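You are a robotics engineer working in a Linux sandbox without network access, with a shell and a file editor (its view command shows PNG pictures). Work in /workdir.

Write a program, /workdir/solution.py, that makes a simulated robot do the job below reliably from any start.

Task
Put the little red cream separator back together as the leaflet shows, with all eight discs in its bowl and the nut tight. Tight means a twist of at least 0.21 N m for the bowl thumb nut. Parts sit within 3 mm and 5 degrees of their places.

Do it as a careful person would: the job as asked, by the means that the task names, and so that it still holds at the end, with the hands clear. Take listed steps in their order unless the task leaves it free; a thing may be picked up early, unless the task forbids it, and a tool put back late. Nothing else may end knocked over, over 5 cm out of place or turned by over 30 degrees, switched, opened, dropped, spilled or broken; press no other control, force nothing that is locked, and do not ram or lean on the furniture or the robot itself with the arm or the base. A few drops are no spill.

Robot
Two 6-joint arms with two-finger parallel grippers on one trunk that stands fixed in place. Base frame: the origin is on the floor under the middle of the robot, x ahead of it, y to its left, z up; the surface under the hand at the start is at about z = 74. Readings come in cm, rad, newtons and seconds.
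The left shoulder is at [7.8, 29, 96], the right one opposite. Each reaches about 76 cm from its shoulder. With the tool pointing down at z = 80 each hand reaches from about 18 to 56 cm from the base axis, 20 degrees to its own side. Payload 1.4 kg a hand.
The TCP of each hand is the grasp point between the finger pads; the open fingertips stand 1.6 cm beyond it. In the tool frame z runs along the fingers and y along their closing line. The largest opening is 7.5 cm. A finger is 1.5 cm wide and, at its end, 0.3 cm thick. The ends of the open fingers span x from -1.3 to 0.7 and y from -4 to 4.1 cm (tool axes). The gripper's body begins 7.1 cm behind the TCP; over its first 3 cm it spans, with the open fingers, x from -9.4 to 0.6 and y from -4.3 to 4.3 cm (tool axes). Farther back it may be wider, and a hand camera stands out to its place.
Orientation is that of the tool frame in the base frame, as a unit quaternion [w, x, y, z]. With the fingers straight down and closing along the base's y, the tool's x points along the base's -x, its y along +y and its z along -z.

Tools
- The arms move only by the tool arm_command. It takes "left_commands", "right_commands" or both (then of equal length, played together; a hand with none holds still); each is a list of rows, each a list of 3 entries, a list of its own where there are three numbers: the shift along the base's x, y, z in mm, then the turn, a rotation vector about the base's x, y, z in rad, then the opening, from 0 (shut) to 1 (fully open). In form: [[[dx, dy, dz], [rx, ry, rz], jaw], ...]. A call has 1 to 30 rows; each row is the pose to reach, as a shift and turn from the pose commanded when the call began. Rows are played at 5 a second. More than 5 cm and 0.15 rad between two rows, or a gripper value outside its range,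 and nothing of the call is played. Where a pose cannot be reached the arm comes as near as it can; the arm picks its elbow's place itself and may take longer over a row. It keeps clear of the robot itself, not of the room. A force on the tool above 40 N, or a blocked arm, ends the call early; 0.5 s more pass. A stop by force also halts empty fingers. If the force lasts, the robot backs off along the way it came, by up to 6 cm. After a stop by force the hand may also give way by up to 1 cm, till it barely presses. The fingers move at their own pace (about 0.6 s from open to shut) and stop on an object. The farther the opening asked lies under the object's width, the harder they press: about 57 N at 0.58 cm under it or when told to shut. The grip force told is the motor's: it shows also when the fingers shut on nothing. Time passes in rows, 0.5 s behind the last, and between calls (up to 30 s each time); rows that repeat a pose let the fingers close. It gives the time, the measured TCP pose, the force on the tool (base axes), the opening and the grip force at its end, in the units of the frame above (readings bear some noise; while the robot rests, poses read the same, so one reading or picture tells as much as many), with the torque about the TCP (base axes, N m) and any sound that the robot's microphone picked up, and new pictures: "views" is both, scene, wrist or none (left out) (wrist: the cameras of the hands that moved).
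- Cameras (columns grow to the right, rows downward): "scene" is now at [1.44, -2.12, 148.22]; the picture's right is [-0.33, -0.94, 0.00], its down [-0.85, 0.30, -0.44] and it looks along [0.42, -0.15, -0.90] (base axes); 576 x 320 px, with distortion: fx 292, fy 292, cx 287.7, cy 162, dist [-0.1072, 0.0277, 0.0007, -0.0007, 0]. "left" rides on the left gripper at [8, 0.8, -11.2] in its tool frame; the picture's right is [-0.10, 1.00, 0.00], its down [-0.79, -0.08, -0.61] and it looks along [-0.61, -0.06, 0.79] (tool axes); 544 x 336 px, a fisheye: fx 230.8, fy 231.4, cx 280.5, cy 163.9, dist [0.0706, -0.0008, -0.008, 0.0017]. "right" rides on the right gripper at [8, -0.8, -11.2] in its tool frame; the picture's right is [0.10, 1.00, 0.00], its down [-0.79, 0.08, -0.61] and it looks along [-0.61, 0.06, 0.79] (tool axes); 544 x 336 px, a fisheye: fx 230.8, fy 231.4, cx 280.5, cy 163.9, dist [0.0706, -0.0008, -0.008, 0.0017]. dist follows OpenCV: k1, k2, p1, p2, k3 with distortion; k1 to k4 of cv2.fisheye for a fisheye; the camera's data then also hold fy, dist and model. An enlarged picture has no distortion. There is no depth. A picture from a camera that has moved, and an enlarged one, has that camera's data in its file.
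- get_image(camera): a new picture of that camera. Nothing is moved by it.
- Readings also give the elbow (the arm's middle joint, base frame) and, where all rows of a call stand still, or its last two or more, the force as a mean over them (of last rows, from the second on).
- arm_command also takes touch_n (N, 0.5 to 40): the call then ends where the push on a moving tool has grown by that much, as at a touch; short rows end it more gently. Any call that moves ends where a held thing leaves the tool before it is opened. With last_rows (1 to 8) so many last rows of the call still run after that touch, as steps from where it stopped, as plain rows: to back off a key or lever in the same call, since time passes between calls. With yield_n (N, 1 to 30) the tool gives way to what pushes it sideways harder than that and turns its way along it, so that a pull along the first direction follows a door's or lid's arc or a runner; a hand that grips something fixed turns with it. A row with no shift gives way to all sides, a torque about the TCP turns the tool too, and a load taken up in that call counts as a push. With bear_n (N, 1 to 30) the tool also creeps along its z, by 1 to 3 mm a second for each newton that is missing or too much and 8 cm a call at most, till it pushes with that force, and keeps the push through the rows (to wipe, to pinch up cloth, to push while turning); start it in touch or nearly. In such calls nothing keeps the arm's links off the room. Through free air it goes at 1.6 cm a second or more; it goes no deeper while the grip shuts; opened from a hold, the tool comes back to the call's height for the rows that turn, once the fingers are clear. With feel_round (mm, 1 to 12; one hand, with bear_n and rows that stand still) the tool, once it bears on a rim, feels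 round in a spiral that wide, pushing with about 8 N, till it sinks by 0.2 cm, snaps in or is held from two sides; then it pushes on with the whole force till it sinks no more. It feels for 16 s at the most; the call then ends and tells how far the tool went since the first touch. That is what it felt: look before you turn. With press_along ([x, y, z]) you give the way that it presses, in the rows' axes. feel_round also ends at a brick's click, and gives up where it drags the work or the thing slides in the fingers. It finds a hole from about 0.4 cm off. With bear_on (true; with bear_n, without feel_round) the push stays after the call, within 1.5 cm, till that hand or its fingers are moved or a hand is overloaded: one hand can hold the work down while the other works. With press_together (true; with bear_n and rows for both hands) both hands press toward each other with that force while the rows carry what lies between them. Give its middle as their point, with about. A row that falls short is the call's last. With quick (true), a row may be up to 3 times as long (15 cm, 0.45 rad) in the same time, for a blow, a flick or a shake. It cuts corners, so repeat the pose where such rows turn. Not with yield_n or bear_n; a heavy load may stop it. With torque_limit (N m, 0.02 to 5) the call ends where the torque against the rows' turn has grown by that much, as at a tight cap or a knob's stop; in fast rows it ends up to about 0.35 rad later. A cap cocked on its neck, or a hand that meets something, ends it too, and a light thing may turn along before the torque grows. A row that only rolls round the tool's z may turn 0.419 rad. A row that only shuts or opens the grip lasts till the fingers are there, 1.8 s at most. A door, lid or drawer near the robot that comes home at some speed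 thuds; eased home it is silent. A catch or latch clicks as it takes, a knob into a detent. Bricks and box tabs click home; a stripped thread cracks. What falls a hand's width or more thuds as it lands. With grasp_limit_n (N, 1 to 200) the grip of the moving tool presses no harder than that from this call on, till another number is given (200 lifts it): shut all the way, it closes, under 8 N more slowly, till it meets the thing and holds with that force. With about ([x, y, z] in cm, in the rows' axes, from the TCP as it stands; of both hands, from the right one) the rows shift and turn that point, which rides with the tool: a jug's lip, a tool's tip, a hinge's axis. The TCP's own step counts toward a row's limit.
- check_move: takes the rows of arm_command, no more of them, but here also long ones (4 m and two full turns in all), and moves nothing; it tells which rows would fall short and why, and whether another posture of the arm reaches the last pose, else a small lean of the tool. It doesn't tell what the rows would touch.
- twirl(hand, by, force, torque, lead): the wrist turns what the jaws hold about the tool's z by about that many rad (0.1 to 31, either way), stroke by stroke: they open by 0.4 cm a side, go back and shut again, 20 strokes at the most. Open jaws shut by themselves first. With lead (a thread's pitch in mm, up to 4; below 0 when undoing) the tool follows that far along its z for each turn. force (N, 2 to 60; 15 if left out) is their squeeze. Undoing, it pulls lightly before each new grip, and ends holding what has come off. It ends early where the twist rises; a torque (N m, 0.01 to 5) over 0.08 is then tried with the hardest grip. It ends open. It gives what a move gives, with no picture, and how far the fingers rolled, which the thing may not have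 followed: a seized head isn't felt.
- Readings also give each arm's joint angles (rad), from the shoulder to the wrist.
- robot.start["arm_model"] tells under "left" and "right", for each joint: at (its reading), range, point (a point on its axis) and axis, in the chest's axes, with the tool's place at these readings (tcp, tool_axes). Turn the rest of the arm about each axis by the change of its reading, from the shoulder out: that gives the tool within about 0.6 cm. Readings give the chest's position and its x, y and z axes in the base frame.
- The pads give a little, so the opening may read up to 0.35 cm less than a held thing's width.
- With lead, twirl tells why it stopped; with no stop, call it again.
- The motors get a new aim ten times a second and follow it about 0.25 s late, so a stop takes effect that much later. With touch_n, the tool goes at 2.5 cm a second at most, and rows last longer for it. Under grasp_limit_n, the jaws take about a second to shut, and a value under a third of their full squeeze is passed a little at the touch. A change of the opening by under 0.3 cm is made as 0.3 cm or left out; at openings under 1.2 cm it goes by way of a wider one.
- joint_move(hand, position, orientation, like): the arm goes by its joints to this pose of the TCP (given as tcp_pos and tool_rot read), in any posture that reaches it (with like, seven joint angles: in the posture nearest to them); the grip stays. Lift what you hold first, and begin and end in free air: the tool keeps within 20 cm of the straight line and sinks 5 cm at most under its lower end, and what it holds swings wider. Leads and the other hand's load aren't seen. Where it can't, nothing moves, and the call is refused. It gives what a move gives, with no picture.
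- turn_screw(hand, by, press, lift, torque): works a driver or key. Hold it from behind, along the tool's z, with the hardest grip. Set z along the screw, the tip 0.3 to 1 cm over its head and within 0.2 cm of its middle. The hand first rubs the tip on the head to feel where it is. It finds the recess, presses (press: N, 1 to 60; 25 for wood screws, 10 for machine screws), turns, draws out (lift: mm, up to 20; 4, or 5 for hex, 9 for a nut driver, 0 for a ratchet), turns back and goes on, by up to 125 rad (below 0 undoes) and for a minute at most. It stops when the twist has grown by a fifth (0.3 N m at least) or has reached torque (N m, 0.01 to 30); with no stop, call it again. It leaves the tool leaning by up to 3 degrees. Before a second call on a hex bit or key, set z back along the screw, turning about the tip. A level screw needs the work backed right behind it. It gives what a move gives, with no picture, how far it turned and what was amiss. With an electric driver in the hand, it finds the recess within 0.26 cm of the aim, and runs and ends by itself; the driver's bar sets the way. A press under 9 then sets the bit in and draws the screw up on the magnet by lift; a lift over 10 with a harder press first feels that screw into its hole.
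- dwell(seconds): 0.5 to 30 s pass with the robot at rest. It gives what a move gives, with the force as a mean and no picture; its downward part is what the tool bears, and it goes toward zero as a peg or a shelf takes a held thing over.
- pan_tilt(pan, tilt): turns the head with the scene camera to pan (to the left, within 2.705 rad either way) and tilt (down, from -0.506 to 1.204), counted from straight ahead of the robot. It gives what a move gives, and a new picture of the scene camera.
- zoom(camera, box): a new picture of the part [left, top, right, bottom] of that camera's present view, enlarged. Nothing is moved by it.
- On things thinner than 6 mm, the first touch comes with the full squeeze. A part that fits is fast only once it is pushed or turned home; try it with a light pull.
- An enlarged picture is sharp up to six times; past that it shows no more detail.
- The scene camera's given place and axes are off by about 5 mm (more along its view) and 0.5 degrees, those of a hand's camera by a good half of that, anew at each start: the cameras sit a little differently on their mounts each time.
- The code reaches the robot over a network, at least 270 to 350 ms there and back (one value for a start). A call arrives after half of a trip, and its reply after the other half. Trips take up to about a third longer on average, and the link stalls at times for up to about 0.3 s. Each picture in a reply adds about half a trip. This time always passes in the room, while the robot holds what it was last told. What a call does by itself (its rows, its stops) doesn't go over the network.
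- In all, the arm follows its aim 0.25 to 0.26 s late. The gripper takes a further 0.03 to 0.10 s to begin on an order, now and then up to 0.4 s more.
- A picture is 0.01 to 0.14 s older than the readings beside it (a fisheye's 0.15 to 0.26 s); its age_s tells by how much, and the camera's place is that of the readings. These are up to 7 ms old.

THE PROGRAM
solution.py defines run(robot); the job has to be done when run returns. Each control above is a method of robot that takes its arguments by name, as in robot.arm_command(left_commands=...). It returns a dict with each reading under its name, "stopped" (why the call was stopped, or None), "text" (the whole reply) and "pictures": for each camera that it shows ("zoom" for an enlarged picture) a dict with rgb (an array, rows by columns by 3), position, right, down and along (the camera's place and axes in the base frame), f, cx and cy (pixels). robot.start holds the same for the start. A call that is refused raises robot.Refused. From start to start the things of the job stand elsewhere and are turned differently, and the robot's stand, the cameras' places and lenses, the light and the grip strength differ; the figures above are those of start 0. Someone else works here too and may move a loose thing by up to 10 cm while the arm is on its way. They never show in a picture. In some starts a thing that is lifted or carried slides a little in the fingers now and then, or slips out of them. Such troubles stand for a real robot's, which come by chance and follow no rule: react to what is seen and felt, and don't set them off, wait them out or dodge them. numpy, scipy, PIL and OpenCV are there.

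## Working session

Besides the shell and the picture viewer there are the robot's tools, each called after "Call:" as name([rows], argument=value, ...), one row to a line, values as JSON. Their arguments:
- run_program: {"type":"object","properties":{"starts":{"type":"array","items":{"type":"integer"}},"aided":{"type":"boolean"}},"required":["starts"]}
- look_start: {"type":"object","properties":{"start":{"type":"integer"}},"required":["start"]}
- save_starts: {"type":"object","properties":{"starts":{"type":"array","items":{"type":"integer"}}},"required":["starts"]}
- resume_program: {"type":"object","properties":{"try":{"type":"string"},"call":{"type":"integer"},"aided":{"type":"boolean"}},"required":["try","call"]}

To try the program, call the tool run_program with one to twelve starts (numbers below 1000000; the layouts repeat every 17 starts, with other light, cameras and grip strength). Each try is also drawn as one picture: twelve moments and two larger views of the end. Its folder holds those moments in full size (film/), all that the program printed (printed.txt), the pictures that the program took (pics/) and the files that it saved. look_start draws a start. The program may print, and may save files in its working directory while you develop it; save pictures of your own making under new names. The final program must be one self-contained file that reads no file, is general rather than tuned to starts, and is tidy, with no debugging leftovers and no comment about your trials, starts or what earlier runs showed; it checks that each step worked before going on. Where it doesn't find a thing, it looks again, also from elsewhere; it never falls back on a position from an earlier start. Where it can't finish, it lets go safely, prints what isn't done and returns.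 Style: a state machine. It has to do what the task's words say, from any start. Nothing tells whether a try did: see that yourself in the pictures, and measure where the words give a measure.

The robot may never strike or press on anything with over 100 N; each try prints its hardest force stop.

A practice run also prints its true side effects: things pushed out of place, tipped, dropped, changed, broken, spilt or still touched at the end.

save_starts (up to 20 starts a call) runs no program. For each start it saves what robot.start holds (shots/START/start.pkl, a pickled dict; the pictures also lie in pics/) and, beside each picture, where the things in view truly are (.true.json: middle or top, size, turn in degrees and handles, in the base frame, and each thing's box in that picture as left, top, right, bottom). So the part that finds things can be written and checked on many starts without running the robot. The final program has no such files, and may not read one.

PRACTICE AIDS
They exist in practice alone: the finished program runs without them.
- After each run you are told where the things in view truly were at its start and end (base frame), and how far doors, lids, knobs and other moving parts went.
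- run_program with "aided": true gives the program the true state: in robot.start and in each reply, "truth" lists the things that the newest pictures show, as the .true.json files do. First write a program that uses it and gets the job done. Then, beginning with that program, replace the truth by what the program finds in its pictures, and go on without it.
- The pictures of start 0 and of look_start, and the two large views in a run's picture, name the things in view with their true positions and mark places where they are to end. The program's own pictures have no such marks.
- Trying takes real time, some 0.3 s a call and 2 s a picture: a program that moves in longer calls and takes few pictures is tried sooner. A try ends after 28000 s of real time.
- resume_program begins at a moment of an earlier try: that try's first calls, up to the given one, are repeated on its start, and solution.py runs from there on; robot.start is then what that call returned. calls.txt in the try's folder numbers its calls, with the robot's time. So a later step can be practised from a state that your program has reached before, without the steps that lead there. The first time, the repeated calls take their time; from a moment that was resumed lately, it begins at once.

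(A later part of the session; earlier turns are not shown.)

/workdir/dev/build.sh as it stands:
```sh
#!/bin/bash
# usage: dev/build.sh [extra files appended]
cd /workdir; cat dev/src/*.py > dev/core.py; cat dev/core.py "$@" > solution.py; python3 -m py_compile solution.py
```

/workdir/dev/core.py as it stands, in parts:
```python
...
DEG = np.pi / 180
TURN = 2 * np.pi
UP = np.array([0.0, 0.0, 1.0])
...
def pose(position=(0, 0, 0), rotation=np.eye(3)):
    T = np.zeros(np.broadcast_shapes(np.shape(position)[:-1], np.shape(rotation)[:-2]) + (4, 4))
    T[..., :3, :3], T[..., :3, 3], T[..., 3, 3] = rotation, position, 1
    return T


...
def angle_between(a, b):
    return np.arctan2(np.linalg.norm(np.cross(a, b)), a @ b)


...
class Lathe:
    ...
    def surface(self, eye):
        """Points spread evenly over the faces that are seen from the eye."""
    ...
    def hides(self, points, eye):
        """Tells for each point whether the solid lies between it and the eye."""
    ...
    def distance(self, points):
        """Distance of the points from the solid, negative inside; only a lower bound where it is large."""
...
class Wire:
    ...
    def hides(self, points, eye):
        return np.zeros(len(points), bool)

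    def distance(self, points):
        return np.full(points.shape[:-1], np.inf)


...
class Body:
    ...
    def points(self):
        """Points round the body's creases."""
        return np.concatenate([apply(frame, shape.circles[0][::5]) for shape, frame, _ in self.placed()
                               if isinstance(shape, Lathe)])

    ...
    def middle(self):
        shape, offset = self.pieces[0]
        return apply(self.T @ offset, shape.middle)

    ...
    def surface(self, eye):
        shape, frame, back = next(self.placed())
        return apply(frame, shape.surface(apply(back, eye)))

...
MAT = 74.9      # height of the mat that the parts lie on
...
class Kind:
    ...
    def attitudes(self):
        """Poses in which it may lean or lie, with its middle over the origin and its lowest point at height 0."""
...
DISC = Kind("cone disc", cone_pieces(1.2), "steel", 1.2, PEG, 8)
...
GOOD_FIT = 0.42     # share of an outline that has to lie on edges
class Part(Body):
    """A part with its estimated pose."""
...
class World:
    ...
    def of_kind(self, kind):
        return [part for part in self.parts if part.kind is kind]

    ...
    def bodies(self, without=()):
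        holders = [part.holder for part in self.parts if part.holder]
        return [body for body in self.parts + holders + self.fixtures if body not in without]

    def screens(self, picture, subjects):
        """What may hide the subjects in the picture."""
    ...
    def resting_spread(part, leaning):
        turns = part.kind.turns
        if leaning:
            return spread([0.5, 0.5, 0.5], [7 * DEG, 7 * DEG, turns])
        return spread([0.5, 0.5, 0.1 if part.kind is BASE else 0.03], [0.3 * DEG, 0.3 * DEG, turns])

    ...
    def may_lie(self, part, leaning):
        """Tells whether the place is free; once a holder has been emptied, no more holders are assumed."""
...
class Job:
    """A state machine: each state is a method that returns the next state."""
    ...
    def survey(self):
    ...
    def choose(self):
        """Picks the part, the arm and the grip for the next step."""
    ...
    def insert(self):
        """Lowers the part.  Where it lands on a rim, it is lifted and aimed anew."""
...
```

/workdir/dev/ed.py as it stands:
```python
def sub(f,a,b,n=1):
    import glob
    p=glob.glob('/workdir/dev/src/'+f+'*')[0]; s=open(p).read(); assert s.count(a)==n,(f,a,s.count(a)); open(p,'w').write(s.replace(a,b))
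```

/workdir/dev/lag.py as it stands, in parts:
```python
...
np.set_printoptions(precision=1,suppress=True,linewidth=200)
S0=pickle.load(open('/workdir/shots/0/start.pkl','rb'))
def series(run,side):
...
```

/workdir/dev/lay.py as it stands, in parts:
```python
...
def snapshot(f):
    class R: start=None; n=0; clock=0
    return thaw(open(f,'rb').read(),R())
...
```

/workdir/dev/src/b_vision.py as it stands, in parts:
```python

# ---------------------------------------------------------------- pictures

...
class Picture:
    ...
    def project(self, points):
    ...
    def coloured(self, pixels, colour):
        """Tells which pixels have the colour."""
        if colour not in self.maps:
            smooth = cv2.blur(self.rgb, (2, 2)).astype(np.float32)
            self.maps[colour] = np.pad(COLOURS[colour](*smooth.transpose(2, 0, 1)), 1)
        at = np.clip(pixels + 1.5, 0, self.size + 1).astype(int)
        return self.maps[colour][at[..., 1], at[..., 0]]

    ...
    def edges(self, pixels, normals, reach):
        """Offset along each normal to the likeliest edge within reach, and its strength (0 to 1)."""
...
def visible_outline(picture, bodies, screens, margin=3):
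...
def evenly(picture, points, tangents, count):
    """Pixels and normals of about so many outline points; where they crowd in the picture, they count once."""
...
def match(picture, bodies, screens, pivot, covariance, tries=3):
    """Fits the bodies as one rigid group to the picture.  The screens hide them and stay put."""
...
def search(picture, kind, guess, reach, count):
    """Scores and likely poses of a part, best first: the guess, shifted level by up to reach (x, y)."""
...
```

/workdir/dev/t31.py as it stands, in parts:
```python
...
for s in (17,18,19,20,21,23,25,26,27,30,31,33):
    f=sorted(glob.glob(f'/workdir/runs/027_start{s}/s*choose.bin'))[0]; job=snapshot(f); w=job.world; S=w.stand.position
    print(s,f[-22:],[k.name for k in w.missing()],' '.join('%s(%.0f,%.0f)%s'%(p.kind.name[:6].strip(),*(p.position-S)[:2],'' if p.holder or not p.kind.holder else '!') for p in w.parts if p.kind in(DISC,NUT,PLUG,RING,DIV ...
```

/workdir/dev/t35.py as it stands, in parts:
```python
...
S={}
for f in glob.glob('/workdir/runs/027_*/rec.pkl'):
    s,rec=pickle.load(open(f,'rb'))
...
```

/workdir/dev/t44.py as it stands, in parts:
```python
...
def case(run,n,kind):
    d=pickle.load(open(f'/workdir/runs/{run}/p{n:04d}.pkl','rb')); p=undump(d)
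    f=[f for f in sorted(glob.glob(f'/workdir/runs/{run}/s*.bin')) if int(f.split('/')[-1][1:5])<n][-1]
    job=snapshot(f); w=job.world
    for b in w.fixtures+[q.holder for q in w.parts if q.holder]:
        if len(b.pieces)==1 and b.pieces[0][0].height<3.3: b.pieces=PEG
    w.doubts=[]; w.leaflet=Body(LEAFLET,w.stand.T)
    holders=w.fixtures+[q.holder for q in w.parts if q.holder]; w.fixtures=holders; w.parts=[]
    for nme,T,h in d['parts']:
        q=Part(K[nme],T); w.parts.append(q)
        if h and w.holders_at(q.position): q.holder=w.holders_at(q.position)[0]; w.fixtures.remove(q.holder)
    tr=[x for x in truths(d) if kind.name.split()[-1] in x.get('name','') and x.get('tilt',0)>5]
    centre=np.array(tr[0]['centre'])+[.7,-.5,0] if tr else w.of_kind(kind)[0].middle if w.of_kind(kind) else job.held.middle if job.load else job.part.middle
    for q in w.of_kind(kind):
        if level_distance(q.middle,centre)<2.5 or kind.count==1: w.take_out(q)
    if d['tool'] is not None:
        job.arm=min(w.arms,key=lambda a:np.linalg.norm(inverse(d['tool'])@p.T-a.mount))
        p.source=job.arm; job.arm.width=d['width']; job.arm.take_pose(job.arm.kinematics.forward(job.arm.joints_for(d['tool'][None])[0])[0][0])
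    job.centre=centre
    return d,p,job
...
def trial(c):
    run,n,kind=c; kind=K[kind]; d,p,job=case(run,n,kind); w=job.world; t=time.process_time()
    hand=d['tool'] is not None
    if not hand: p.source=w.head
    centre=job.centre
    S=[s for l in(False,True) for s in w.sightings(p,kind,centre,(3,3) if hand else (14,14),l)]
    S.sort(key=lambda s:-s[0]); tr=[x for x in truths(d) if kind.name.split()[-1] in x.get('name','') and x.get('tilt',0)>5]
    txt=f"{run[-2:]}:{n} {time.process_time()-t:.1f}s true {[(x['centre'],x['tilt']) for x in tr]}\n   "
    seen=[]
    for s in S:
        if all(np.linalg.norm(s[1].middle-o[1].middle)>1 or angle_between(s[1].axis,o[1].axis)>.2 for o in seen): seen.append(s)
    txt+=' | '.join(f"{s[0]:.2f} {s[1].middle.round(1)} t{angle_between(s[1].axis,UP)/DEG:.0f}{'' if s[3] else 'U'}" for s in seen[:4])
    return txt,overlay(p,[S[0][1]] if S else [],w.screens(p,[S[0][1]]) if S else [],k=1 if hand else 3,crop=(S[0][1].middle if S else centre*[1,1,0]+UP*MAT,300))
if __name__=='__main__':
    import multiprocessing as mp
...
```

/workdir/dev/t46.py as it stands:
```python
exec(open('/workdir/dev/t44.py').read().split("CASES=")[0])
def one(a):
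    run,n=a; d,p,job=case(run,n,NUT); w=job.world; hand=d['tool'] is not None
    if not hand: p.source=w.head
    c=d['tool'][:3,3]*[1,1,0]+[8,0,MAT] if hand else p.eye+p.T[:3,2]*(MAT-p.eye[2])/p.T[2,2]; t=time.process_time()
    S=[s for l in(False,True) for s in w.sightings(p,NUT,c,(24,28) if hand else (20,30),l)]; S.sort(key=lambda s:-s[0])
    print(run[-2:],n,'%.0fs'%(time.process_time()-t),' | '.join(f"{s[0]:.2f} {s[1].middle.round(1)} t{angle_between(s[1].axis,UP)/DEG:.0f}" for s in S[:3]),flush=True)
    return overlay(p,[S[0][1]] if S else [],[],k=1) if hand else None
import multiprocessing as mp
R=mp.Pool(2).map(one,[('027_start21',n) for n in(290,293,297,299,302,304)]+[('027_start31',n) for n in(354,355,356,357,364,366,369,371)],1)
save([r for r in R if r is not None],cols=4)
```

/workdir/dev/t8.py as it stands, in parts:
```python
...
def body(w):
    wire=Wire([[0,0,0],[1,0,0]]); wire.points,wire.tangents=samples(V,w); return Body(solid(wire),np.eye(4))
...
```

View /workdir/dev/out/a.png

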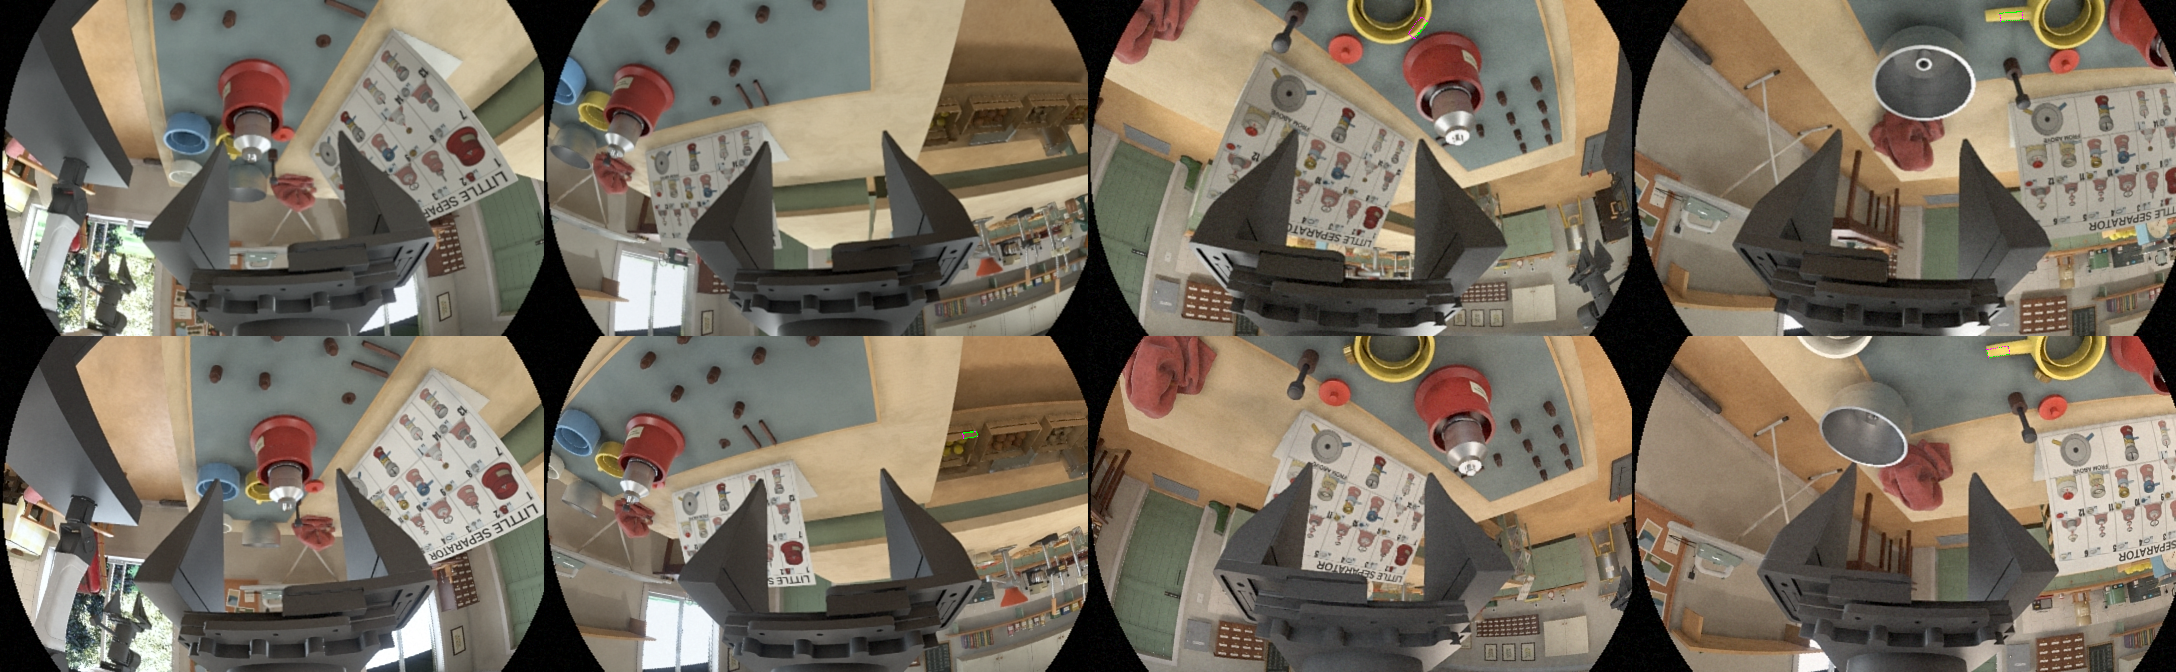

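```bash
cd /workdir/dev; cat > /tmp/e5.py <<'EOF'
import sys; sys.path.insert(0,'/workdir/dev')
from ed import sub
sub('b','''    """The share of the body's outline in the picture that lies on edges."""
    offset, strength = picture.edges(*evenly(picture, *visible_outline(picture, [body], screens), 400), 2)
    return float(np.mean(strength * np.exp(-0.5 * (offset / 0.9) ** 2)))
''','''    """The share of the body's outline that lies on edges, lessened if that is so on some sides only."""
    pixels, normals = evenly(picture, *visible_outline(picture, [body], screens), 400)
    offset, strength = picture.edges(pixels, normals, 2)
    agreement = strength * np.exp(-0.5 * (offset / 0.9) ** 2)
    x, y = np.linalg.svd(pixels - pixels.mean(0), full_matrices=False)[0].T
    sides = np.round(np.arctan2(y, x) * 8 / TURN) % 8
    shares = [agreement[sides == side].mean() for side in np.unique(sides)]
    return float(np.mean(shares) - np.std(shares) ** 2 * 2)
''')
sub('e','''                if support > GOOD_FIT:
                    found''','''                if support > GOOD_FIT-.2:
                    found''')
EOF
python3 /tmp/e5.py; ./build.sh; sed -i 's/for n in(290,293,297,299,302,304)/for n in(290,293,302,304)/; s/for n in(354,355,356,357,364,366,369,371)/for n in(354,355,357,366,369,371)/' t46.py; OMP_NUM_THREADS=1 python3 t46.py; OMP_NUM_THREADS=1 python3 t44.py 0 1 4 5 6 7 8 9
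```

```text
21 290 5s 0.36 [ 46.5 -32.7  76.3] t124 | 0.30 [ 45.9 -34.8  76.5] t71 | 0.25 [ 45.6 -34.8  76.4] t59
21 293 16s 0.26 [ 46.4 -32.8  76.3] t124
21 302 26s 0.63 [ 45.3 -19.2  76.4] t117 | 0.46 [ 45.1 -19.2  76.5] t64
21 304 30s 0.65 [ 51.3 -20.4  76.4] t44 | 0.64 [ 46.3 -31.5  76.6] t117 | 0.62 [ 46.4 -32.6  76.6] t62
31 354 19s 
31 355 6s 0.28 [31.7  1.2 76.4] t67 | 0.24 [31.4  3.6 76.8] t112 | 0.23 [31.4 -0.8 76.8] t112
31 357 5s 0.52 [ 51.1 -38.1  76.3] t127
31 369 27s 
31 366 30s 0.38 [70.9 48.9 76.4] t140 | 0.35 [75.4 46.6 76.2] t119 | 0.31 [75.6 46.7 76.1] t61
31 371 29s 0.34 [ 50.6 -40.5  76.5] t62
37:128 39.7s true [([33.0, 15.8, 75.7], 162)]
   0.72 [32.9 16.  75.9] t162 | 0.65 [32.4 15.7 77.2] t158 | 0.63 [33.  15.9 75.8] t33 | 0.61 [32.6 15.8 76.8] t40
37:147 34.3s true [([33.0, 15.8, 75.7], 162)]
   0.69 [32.9 15.8 75.8] t162
37:221 35.2s true [([32.9, 15.9, 75.5], 180)]
   0.73 [32.8 16.1 75.4] t178
48:286 29.0s true [([44.9, 22.9, 77.2], 55)]
   
48:289 36.1s true [([44.9, 22.9, 77.2], 55)]
   0.29 [31.6 11.6 76.8] t68 | 0.23 [31.5 10.  76.9] t65
42:186 37.0s true [([25.3, 21.8, 77.2], 56)]
   0.64 [25.9 22.6 77. ] t56 | 0.60 [25.5 22.2 78.4] t58 | 0.38 [25.7 22.1 78.1] t44 | 0.38 [26.1 22.4 76.9] t44
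36:209 31.8s true [([50.4, 4.9, 76.4], 122)]
   0.71 [48.8  5.7 77.6] t122 | 0.68 [49.5  5.8 76.5] t122
35:529 14.4s true []
   0.77 [ 55.4 -46.9  79.4] t11
```

```bash
cd /workdir/dev; cat > /tmp/e6.py <<'EOF'
import sys; sys.path.insert(0,'/workdir/dev')
from ed import sub
sub('e','''        return not leaning or all(body.distance(part.points()).min() > -0.6 for body in self.bodies())
''','''        if not leaning:
            return True
        gap = min([holder.distance(part.points()).min() for holder in self.fixtures], default=np.inf)
        return gap > -0.7 and (gap < 0.7 or part.bottom < MAT + 1.0)

    def mistaken(self, picture, part):
        """Tells whether a known part of the same colour fills most of the part's place in the picture."""
        behind = picture.eye + 1.4 * (part.surface(picture.eye) - picture.eye)
        return any(other.hides(behind, picture.eye).mean() > 0.6
                   for other in self.parts if other.kind.colour == part.kind.colour)
''')
sub('e','''        found = []
        for part in itertools.islice((part for part in parts if self.may_lie(part, leaning)), 24):
''','''        parts = (part for part in parts if self.may_lie(part, leaning) and not (leaning and self.mistaken(picture, part)))
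        found = []
        for part in itertools.islice(parts, 24):
''')
EOF
python3 /tmp/e6.py; ./build.sh
cat > t47.py <<'EOF'
exec(open('/workdir/dev/t44.py').read().split("CASES=")[0])
import cProfile,pstats
for n,reach in((286,2.4),(289,14)):
    d,p,job=case('029_start48',n,DISC); w=job.world
    if d['tool'] is None: p.source=w.head
    level=job.centre*[1,1,0]+UP*MAT
    pr=cProfile.Profile(); pr.enable()
    L=[o for T in DISC.attitudes() for h in(0,1.2) for o in search(p,DISC,pose(level+UP*h)@T,(reach,reach),9)]
    pr.disable()
    L.sort(key=lambda o:-o[0]); print(n,len(L))
    for i,(s,T) in enumerate(L):
        q=Part(DISC,T)
        if i<5 or (np.linalg.norm(q.middle-[45.1,23.2,77.1])<1.3 and abs(angle_between(q.axis,UP)/DEG-55)<15 and i<300): print(i,round(s,3),q.middle,round(angle_between(q.axis,UP)/DEG),w.may_lie(q,True),w.mistaken(p,q),min(h.distance(q.points()).min() for h in w.fixtures).round(2),round(match(p,[q],w.screens(p,[q]),q.middle,w.resting_spread(q,True),1).support,2))
pstats.Stats(pr).sort_stats('tottime').print_stats(8)
EOF
OMP_NUM_THREADS=1 python3 t47.py | cut -c1-150 | grep -v '^$' | head -70
```

```text
286 336
0 0.062 [45.13 22.81 77.49] 20 True False -0.19 0.36
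1 0.049 [49.84 23.68 77.02] 160 False False 2.3 0.34
2 0.049 [48.48 23.01 76.16] 140 True False 1.51 0.2
3 0.049 [44.74 24.5  76.16] 140 True False -0.07 0.34
4 0.049 [46.12 24.76 76.29] 20 True False -0.54 0.34
33 0.034 [44.58 23.8  76.91] 40 True False 0.1 0.58
39 0.032 [44.76 22.74 77.29] 60 True False -0.07 0.32
50 0.031 [45.08 21.99 77.29] 60 True False -0.36 0.65
180 0.024 [44.98 22.92 76.91] 40 True False -0.49 0.16
200 0.023 [44.98 22.85 77.29] 60 True False -0.07 0.18
289 1908
0 0.199 [37.37 22.59 76.7 ] 0 False True 4.03 0.89
1 0.199 [37.75 22.75 75.5 ] 0 False True 3.65 0.0
2 0.185 [37.39 22.65 76.29] 20 False True 4.0 0.76
3 0.183 [37.29 22.41 76.8 ] 120 False True 4.86 0.53
4 0.177 [37.02 22.18 77.49] 20 False True 4.41 0.73
172 0.086 [44.93 22.65 78.11] 40 True False 0.39 0.36
189 0.084 [45.71 23.13 76.91] 40 True False -0.12 0.35
         650997 function calls in 28.975 seconds
   Ordered by: internal time
   List reduced from 170 to 8 due to restriction <8>
   ncalls  tottime  percall  cumtime  percall filename:lineno(function)
     8904    7.045    0.001    7.072    0.001 <string>:355(project)
      212    5.876    0.028   28.959    0.137 <string>:550(search)
     1272    4.218    0.003    6.906    0.005 <string>:410(evidence)
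     3180    1.416    0.000    1.707    0.001 <string>:181(hides)
     1908    1.315    0.001    2.941    0.002 <string>:380(coloured)
    36902    1.130    0.000    1.130    0.000 {method 'reduce' of 'numpy.ufunc' objects}
     7655    0.911    0.000    0.911    0.000 {method 'astype' of 'numpy.ndarray' objects}
```

```bash
cd /workdir/dev; cat > /tmp/e7.py <<'EOF'
import sys; sys.path.insert(0,'/workdir/dev')
from ed import sub
sub('b','''def search(picture, kind, guess, reach, count):
    """Scores and likely poses of a part, best first: the guess, shifted level by up to reach (x, y)."""
    centre = guess[:3, 3]
    distance = np.linalg.norm(centre - picture.eye)
    tile = distance / 7
    cells = int(np.ceil(picture.focal[0] / 7 / 3.5))
''','''def search(picture, kind, guess, reach, count, rough=0.0):
    """Scores and likely poses of a part, best first: the guess, shifted level by up to reach (x, y).

    rough: by how much the guess's outline may differ from the part's.
    """
    distance = np.linalg.norm(guess[:3, 3] - picture.eye)
    blur = max(2, round(rough * picture.focal[0] / distance))
    tile, cells = distance / 7, int(np.ceil(picture.focal[0] / 7 / (1.75 * blur)))
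''')
sub('b','normals, 2.0).mean(1) * share[likely])','normals, blur).mean(1) * share[likely] * blur)')
sub('b','scores.max() > 0.02:','scores.max() > 0.04:')
sub('e','''        likely = [option for guess in guesses for option in search(picture, kind, guess, reach, kind.count + 1)]
''','''        likely = [option for guess in guesses
                  for option in search(picture, kind, guess, reach, kind.count + 1, 0.25 * leaning)]
''')
sub('e','GOOD_FIT-.2','GOOD_FIT-.1')
EOF
python3 /tmp/e7.py; ./build.sh; sed -i 's/(3,3) if hand/(2.4,2.4) if hand/' t44.py; OMP_NUM_THREADS=1 python3 t44.py 0 1 2 3 4 5 6 7 8 9 10; ls ../runs/028_start34/pics; cat ../runs/028_start34/pics/004*.json | head -c 700
```

```text
37:128 20.3s true [([33.0, 15.8, 75.7], 162)]
   0.74 [33.1 16.  75.5] t164 | 0.70 [32.5 15.7 76.9] t162 | 0.63 [32.9 15.9 76. ] t33 | 0.61 [32.4 15.7 77.2] t42
37:147 19.9s true [([33.0, 15.8, 75.7], 162)]
   0.70 [32.9 15.9 75.8] t162 | 0.34 [32.9 15.9 75.5] t136
37:150 20.9s true [([33.0, 15.8, 75.7], 162)]
   0.75 [32.9 16.  75.9] t162 | 0.68 [32.5 15.7 76.9] t162 | 0.67 [32.9 15.9 75.9] t33 | 0.58 [32.4 15.9 76.6] t48
37:153 16.9s true [([33.0, 15.8, 75.7], 162)]
   0.67 [32.9 15.8 75.8] t163 | 0.34 [32.9 15.9 75.5] t139
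37:221 21.5s true [([32.9, 15.9, 75.5], 180)]
   0.73 [32.8 16.1 75.4] t178 | 0.41 [32.8 15.9 76.6] t0
48:286 17.1s true [([44.9, 22.9, 77.2], 55)]
   
48:289 16.5s true [([44.9, 22.9, 77.2], 55)]
   
42:186 17.1s true [([25.3, 21.8, 77.2], 56)]
   0.64 [25.9 22.6 77. ] t56 | 0.60 [25.5 22.2 78.4] t58 | 0.47 [25.7 22.1 78.1] t128 | 0.46 [25.6 22.3 77.8] t125
36:209 16.0s true [([50.4, 4.9, 76.4], 122)]
   0.68 [49.5  5.8 76.5] t122
35:529 19.3s true []
   0.77 [ 55.4 -46.9  79.4] t11
35:533 15.2s true []
   0.71 [ 55.5 -46.7  79.4] t11
000_left.json
000_left.png
000_right.json
000_right.png
000_scene.json
000_scene.png
004_scene.json
004_scene.png
005_zoom.json
005_zoom.png
006_zoom.json
006_zoom.png
007_zoom.json
007_zoom.png
008_zoom.json
008_zoom.png
009_zoom.json
009_zoom.png
010_scene.json
010_scene.png
011_scene.json
011_scene.png
012_scene.json
012_scene.png
{"position": [2.55, -0.0, 148.98], "right": [-0.0005, -1.0, 0.0], "down": [-0.8417, 0.0004, -0.5399], "along": [0.5399, -0.0003, -0.8417], "f": 231.3, "cx": 287.7, "cy": 162.0, "fy": 231.4, "dist": [-0.1072, 0.0277, 0.0007, -0.0007, 0], "model": "radial", "age_s": 0.094}
```

```bash
cd /workdir/dev; sed -i 's/(reach,reach),9)\]/(reach,reach),9,.25)]/; s/^pstats.*//; s/if i<5 or/if i<3 or/' t47.py; python3 - <<'EOF'
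s=open('/workdir/dev/t47.py').read()
s=s.replace("L.sort(key=lambda o:-o[0]);","L.sort(key=lambda o:-o[0]); L=[o for o in L[:600] if w.may_lie(Part(DISC,o[1]),True)];")
s=s.replace("round(match(p,[q],w.screens(p,[q]),q.middle,w.resting_spread(q,True),1).support,2))","[round(match(p,[q],w.screens(p,[q]),q.middle,w.resting_spread(q,True),k).support,2) for k in(1,4)],p.coloured(p.project(q.surface(p.eye)),'steel').mean().round(2))")
open('/workdir/dev/t47.py','w').write(s)
EOF
OMP_NUM_THREADS=1 python3 t47.py | cut -c1-150 | grep -v '^$' | head -70
```

```text
286 480
0 0.488 [45.81 24.61 76.29] 20 True False -0.67 [0.33, 0.33] 0.56
1 0.469 [49.03 22.82 77.29] 60 True False 1.08 [0.16, 0.21] 0.65
2 0.455 [45.39 24.59 76.29] 20 True False -0.55 [0.32, 0.32] 0.69
31 0.281 [44.52 22.44 77.29] 60 True False -0.21 [0.3, 0.34] 0.64
42 0.26 [45.01 23.01 76.91] 40 True False -0.55 [0.15, 0.14] 0.53
49 0.249 [44.9  22.45 77.29] 60 True False -0.18 [0.65, 0.65] 0.53
76 0.22 [45.   22.6  76.91] 40 True False -0.37 [0.17, 0.17] 0.51
101 0.203 [44.59 22.58 77.29] 60 True False -0.22 [0.14, 0.12] 0.48
223 0.153 [44.59 22.58 77.29] 60 True False -0.21 [0.19, 0.19] 0.48
289 96
0 0.266 [49.71  9.09 76.8 ] 120 True False 3.26 [0.14, 0.14] 1.0
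1 0.256 [45.59 22.85 76.8 ] 120 True False -0.69 [0.22, 0.21] 0.92
2 0.255 [43.56 23.07 78.49] 60 True False -0.53 [0.38, 0.38] 0.93
29 0.202 [44.61 22.78 77.29] 60 True False -0.25 [0.37, 0.37] 0.87
37 0.198 [46.07 22.87 76.91] 40 True False 0.12 [0.35, 0.35] 0.92
41 0.195 [45.   22.7  78.11] 40 True False 0.41 [0.36, 0.36] 0.91
58 0.186 [44.62 22.79 77.29] 60 True False -0.13 [0.25, 0.25] 0.79
```

```bash
cd /workdir/dev; cat > /tmp/e8.py <<'EOF'
import sys; sys.path.insert(0,'/workdir/dev')
from ed import sub
sub('e','itertools.islice(parts, 24)','itertools.islice(parts, 80)')
sub('e','GOOD_FIT-.1','GOOD_FIT')
EOF
python3 /tmp/e8.py; ./build.sh; OMP_NUM_THREADS=1 python3 t44.py 0 4 5 6 7 8 
cat > t48.py <<'EOF'
# replay the survey on recorded pictures and compare with the map of that run
exec(open('/workdir/dev/t44.py').read().split("CASES=")[0])
import os
def load(f):
    d=json.load(open(f[:-4]+'.json')); d['rgb']=cv2.imread(f)[:,:,::-1].copy(); return d
def replay(run):
    D='/workdir/runs/'+run; F=sorted(glob.glob(D+'/pics/*.png')); F=[f for f in F if not os.path.basename(f).startswith('000')]
    old=snapshot(sorted(glob.glob(D+'/s*choose.bin'))[0]); it=iter(F)
    class R:
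        start=pickle.load(open('/workdir/shots/0/start.pkl','rb')); n=0; clock=0
        pan_tilt=staticmethod(lambda **k:{'pictures':{'scene':load(next(it))}}); zoom=staticmethod(lambda **k:{'pictures':{'zoom':load(next(it))}})
    job=Job(R)
    for a in job.world.arms: a.move=lambda *a,**k:None
    t=time.process_time(); s=job.survey(); bad=[]
    for q in old.world.parts:
        c=min(job.world.of_kind(q.kind),key=lambda o:np.linalg.norm(o.middle-q.middle),default=None)
        if c is None or np.linalg.norm(c.middle-q.middle)>.3 or angle_between(c.axis,q.axis)>.05: bad.append((q.kind.name,q.middle.round(1),round(angle_between(q.axis,UP)/DEG),c and c.middle.round(1),c and round(angle_between(c.axis,UP)/DEG)))
    return f'{run} {s.__name__} {time.process_time()-t:.0f}s {bad}'
if __name__=='__main__':
    import multiprocessing as mp
    for r in mp.Pool(2).imap(replay,[os.path.basename(d) for d in sorted(glob.glob('/workdir/runs/028_*')+glob.glob('/workdir/runs/027_*'))]): print(r,flush=True)
EOF
OMP_NUM_THREADS=1 timeout 500 python3 t48.py
```

```text
37:128 20.4s true [([33.0, 15.8, 75.7], 162)]
   0.74 [33.1 16.  75.5] t164 | 0.72 [32.6 15.8 76.5] t164 | 0.63 [32.9 15.9 76. ] t33 | 0.61 [32.4 15.7 77.2] t42
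37:221 37.5s true [([32.9, 15.9, 75.5], 180)]
   0.73 [32.8 16.1 75.4] t178
48:286 34.1s true [([44.9, 22.9, 77.2], 55)]
   0.64 [45.1 22.9 77.2] t54
48:289 23.5s true [([44.9, 22.9, 77.2], 55)]
   
42:186 17.6s true [([25.3, 21.8, 77.2], 56)]
   0.64 [25.9 22.6 77. ] t56 | 0.60 [25.5 22.2 78.4] t58 | 0.47 [25.7 22.1 78.1] t128 | 0.46 [25.6 22.3 77.8] t125
36:209 16.1s true [([50.4, 4.9, 76.4], 122)]
   0.68 [49.5  5.8 76.5] t122
027_start17 choose 288s [('plug', array([ 50.7, -32.6,  80.3]), 0, array([ 51. , -32.8,  79.8]), 0), ('cone disc', array([ 63.5, -31.7,  75.5]), 23, array([34.6,  3.4, 76.7]), 0)]
027_start18 choose 60s [('plug', array([ 60.2, -22.9,  80.3]), 0, array([ 60.6, -22.9,  79.8]), 0), ('cone disc', array([ 73.7, -10.4,  75.5]), 26, array([ 75.6, -21.6,  76.7]), 0)]
027_start19 choose 407s [('plug', array([ 54.7, -32.9,  80.3]), 0, array([ 55. , -33.1,  79.8]), 0), ('bowl hood', array([60.6, 21.6, 77.7]), 18, array([60.3, 21.5, 78. ]), 18), ('cone disc', array([31.8, 19.5, 75.9]), 1, array([31.4, 19.3, 76.7]), 0), ('cone disc', array([ 67.3, -19.5,  75.3]), 18, array([38.8,  3.2, 76.7]), 0)]
Still running in the background as job /tmp/bash_jobs.1000/8d7a9475db2c (pid 11673).
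```

```bash
cd /workdir/dev; sed -i "s/+glob.glob('\/workdir\/runs\/027_\*')//" t48.py; OMP_NUM_THREADS=1 timeout 550 python3 t48.py
```

```text
028_start34 choose 16s []
028_start35 choose 65s []
028_start36 choose 353s [('bowl hood', array([59.4, 22.5, 77.7]), 18, array([58.9, 22.3, 78.2]), 18)]
028_start37 choose 352s []
028_start38 choose 21s []
028_start41 choose 41s []
028_start42 choose 17s []
028_start43 choose 52s []
028_start45 choose 18s []
028_start47 choose 21s []
028_start48 choose 66s []
```

```bash
cd /workdir/dev; cat > /tmp/e9.py <<'EOF'
import sys; sys.path.insert(0,'/workdir/dev')
from ed import sub
sub('b','blur = max(2, round(rough * picture.focal[0] / distance))','blur = max(2, int(np.ceil(rough * picture.focal[0] / distance)))')
sub('b','''        surface = surface[::max(1, len(surface) // 24)]
        share = picture.coloured(picture.project(surface + offsets[:, None]), kind.colour).mean(1)
''','''        shifts = picture.project(body.middle + offsets[:, None]) - picture.project(body.middle)
        share = picture.coloured(picture.project(surface[::max(1, len(surface) // 24)]) + shifts, kind.colour).mean(1)
''')
sub('b','''            shifts = picture.project(body.middle + offsets[likely]) - picture.project(body.middle)
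''','')
sub('b','pixels + shifts[:, None], normals, blur)','pixels + shifts[likely], normals, blur)')
sub('c','np.clip(0.9 / np.hypot','np.clip(1.1 / np.hypot')
sub('e','''            heights = (0, 1.2) if kind.holder else (0,)     # it may have caught on its holder
''','''            heights = (0, 1.2) if kind.holder else (-0.4,)      # caught on a holder; partly off the mat
''')
EOF
python3 /tmp/e9.py; ./build.sh; (OMP_NUM_THREADS=1 timeout 500 python3 t48.py > /tmp/t48.out 2>&1; OMP_NUM_THREADS=1 python3 t44.py 0 1 4 5 6 7 8 9 >> /tmp/t48.out 2>&1 ) > /dev/null 2>&1 &
sleep 1; grep -n 'MAT' /workdir/dev/src/f_plan.py /workdir/dev/src/g_job.py | cut -c1-170
```

```text
/workdir/dev/src/f_plan.py:6:CRUISE = MAT + 12.5         # nothing loose stands this tall
/workdir/dev/src/f_plan.py:49:                   (centres[..., 2] - radii).min(1) - MAT], 0)
/workdir/dev/src/g_job.py:107:            floor = min(MAT, self.part.points()[:, 2].min()) - 0.1
/workdir/dev/src/g_job.py:257:            for _, guess in search(world.head.aim(pan, 1.0), STAND, pose((45, 0, MAT)), (30, 55), 2):
/workdir/dev/src/g_job.py:275:        centre = self.part.position * [1, 1, 0] + UP * MAT
/workdir/dev/src/g_job.py:303:                if world.find_in([picture], arm.tool[:3, 3] * [1, 1, 0] + [8, 0, MAT], (24, 28)):
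```

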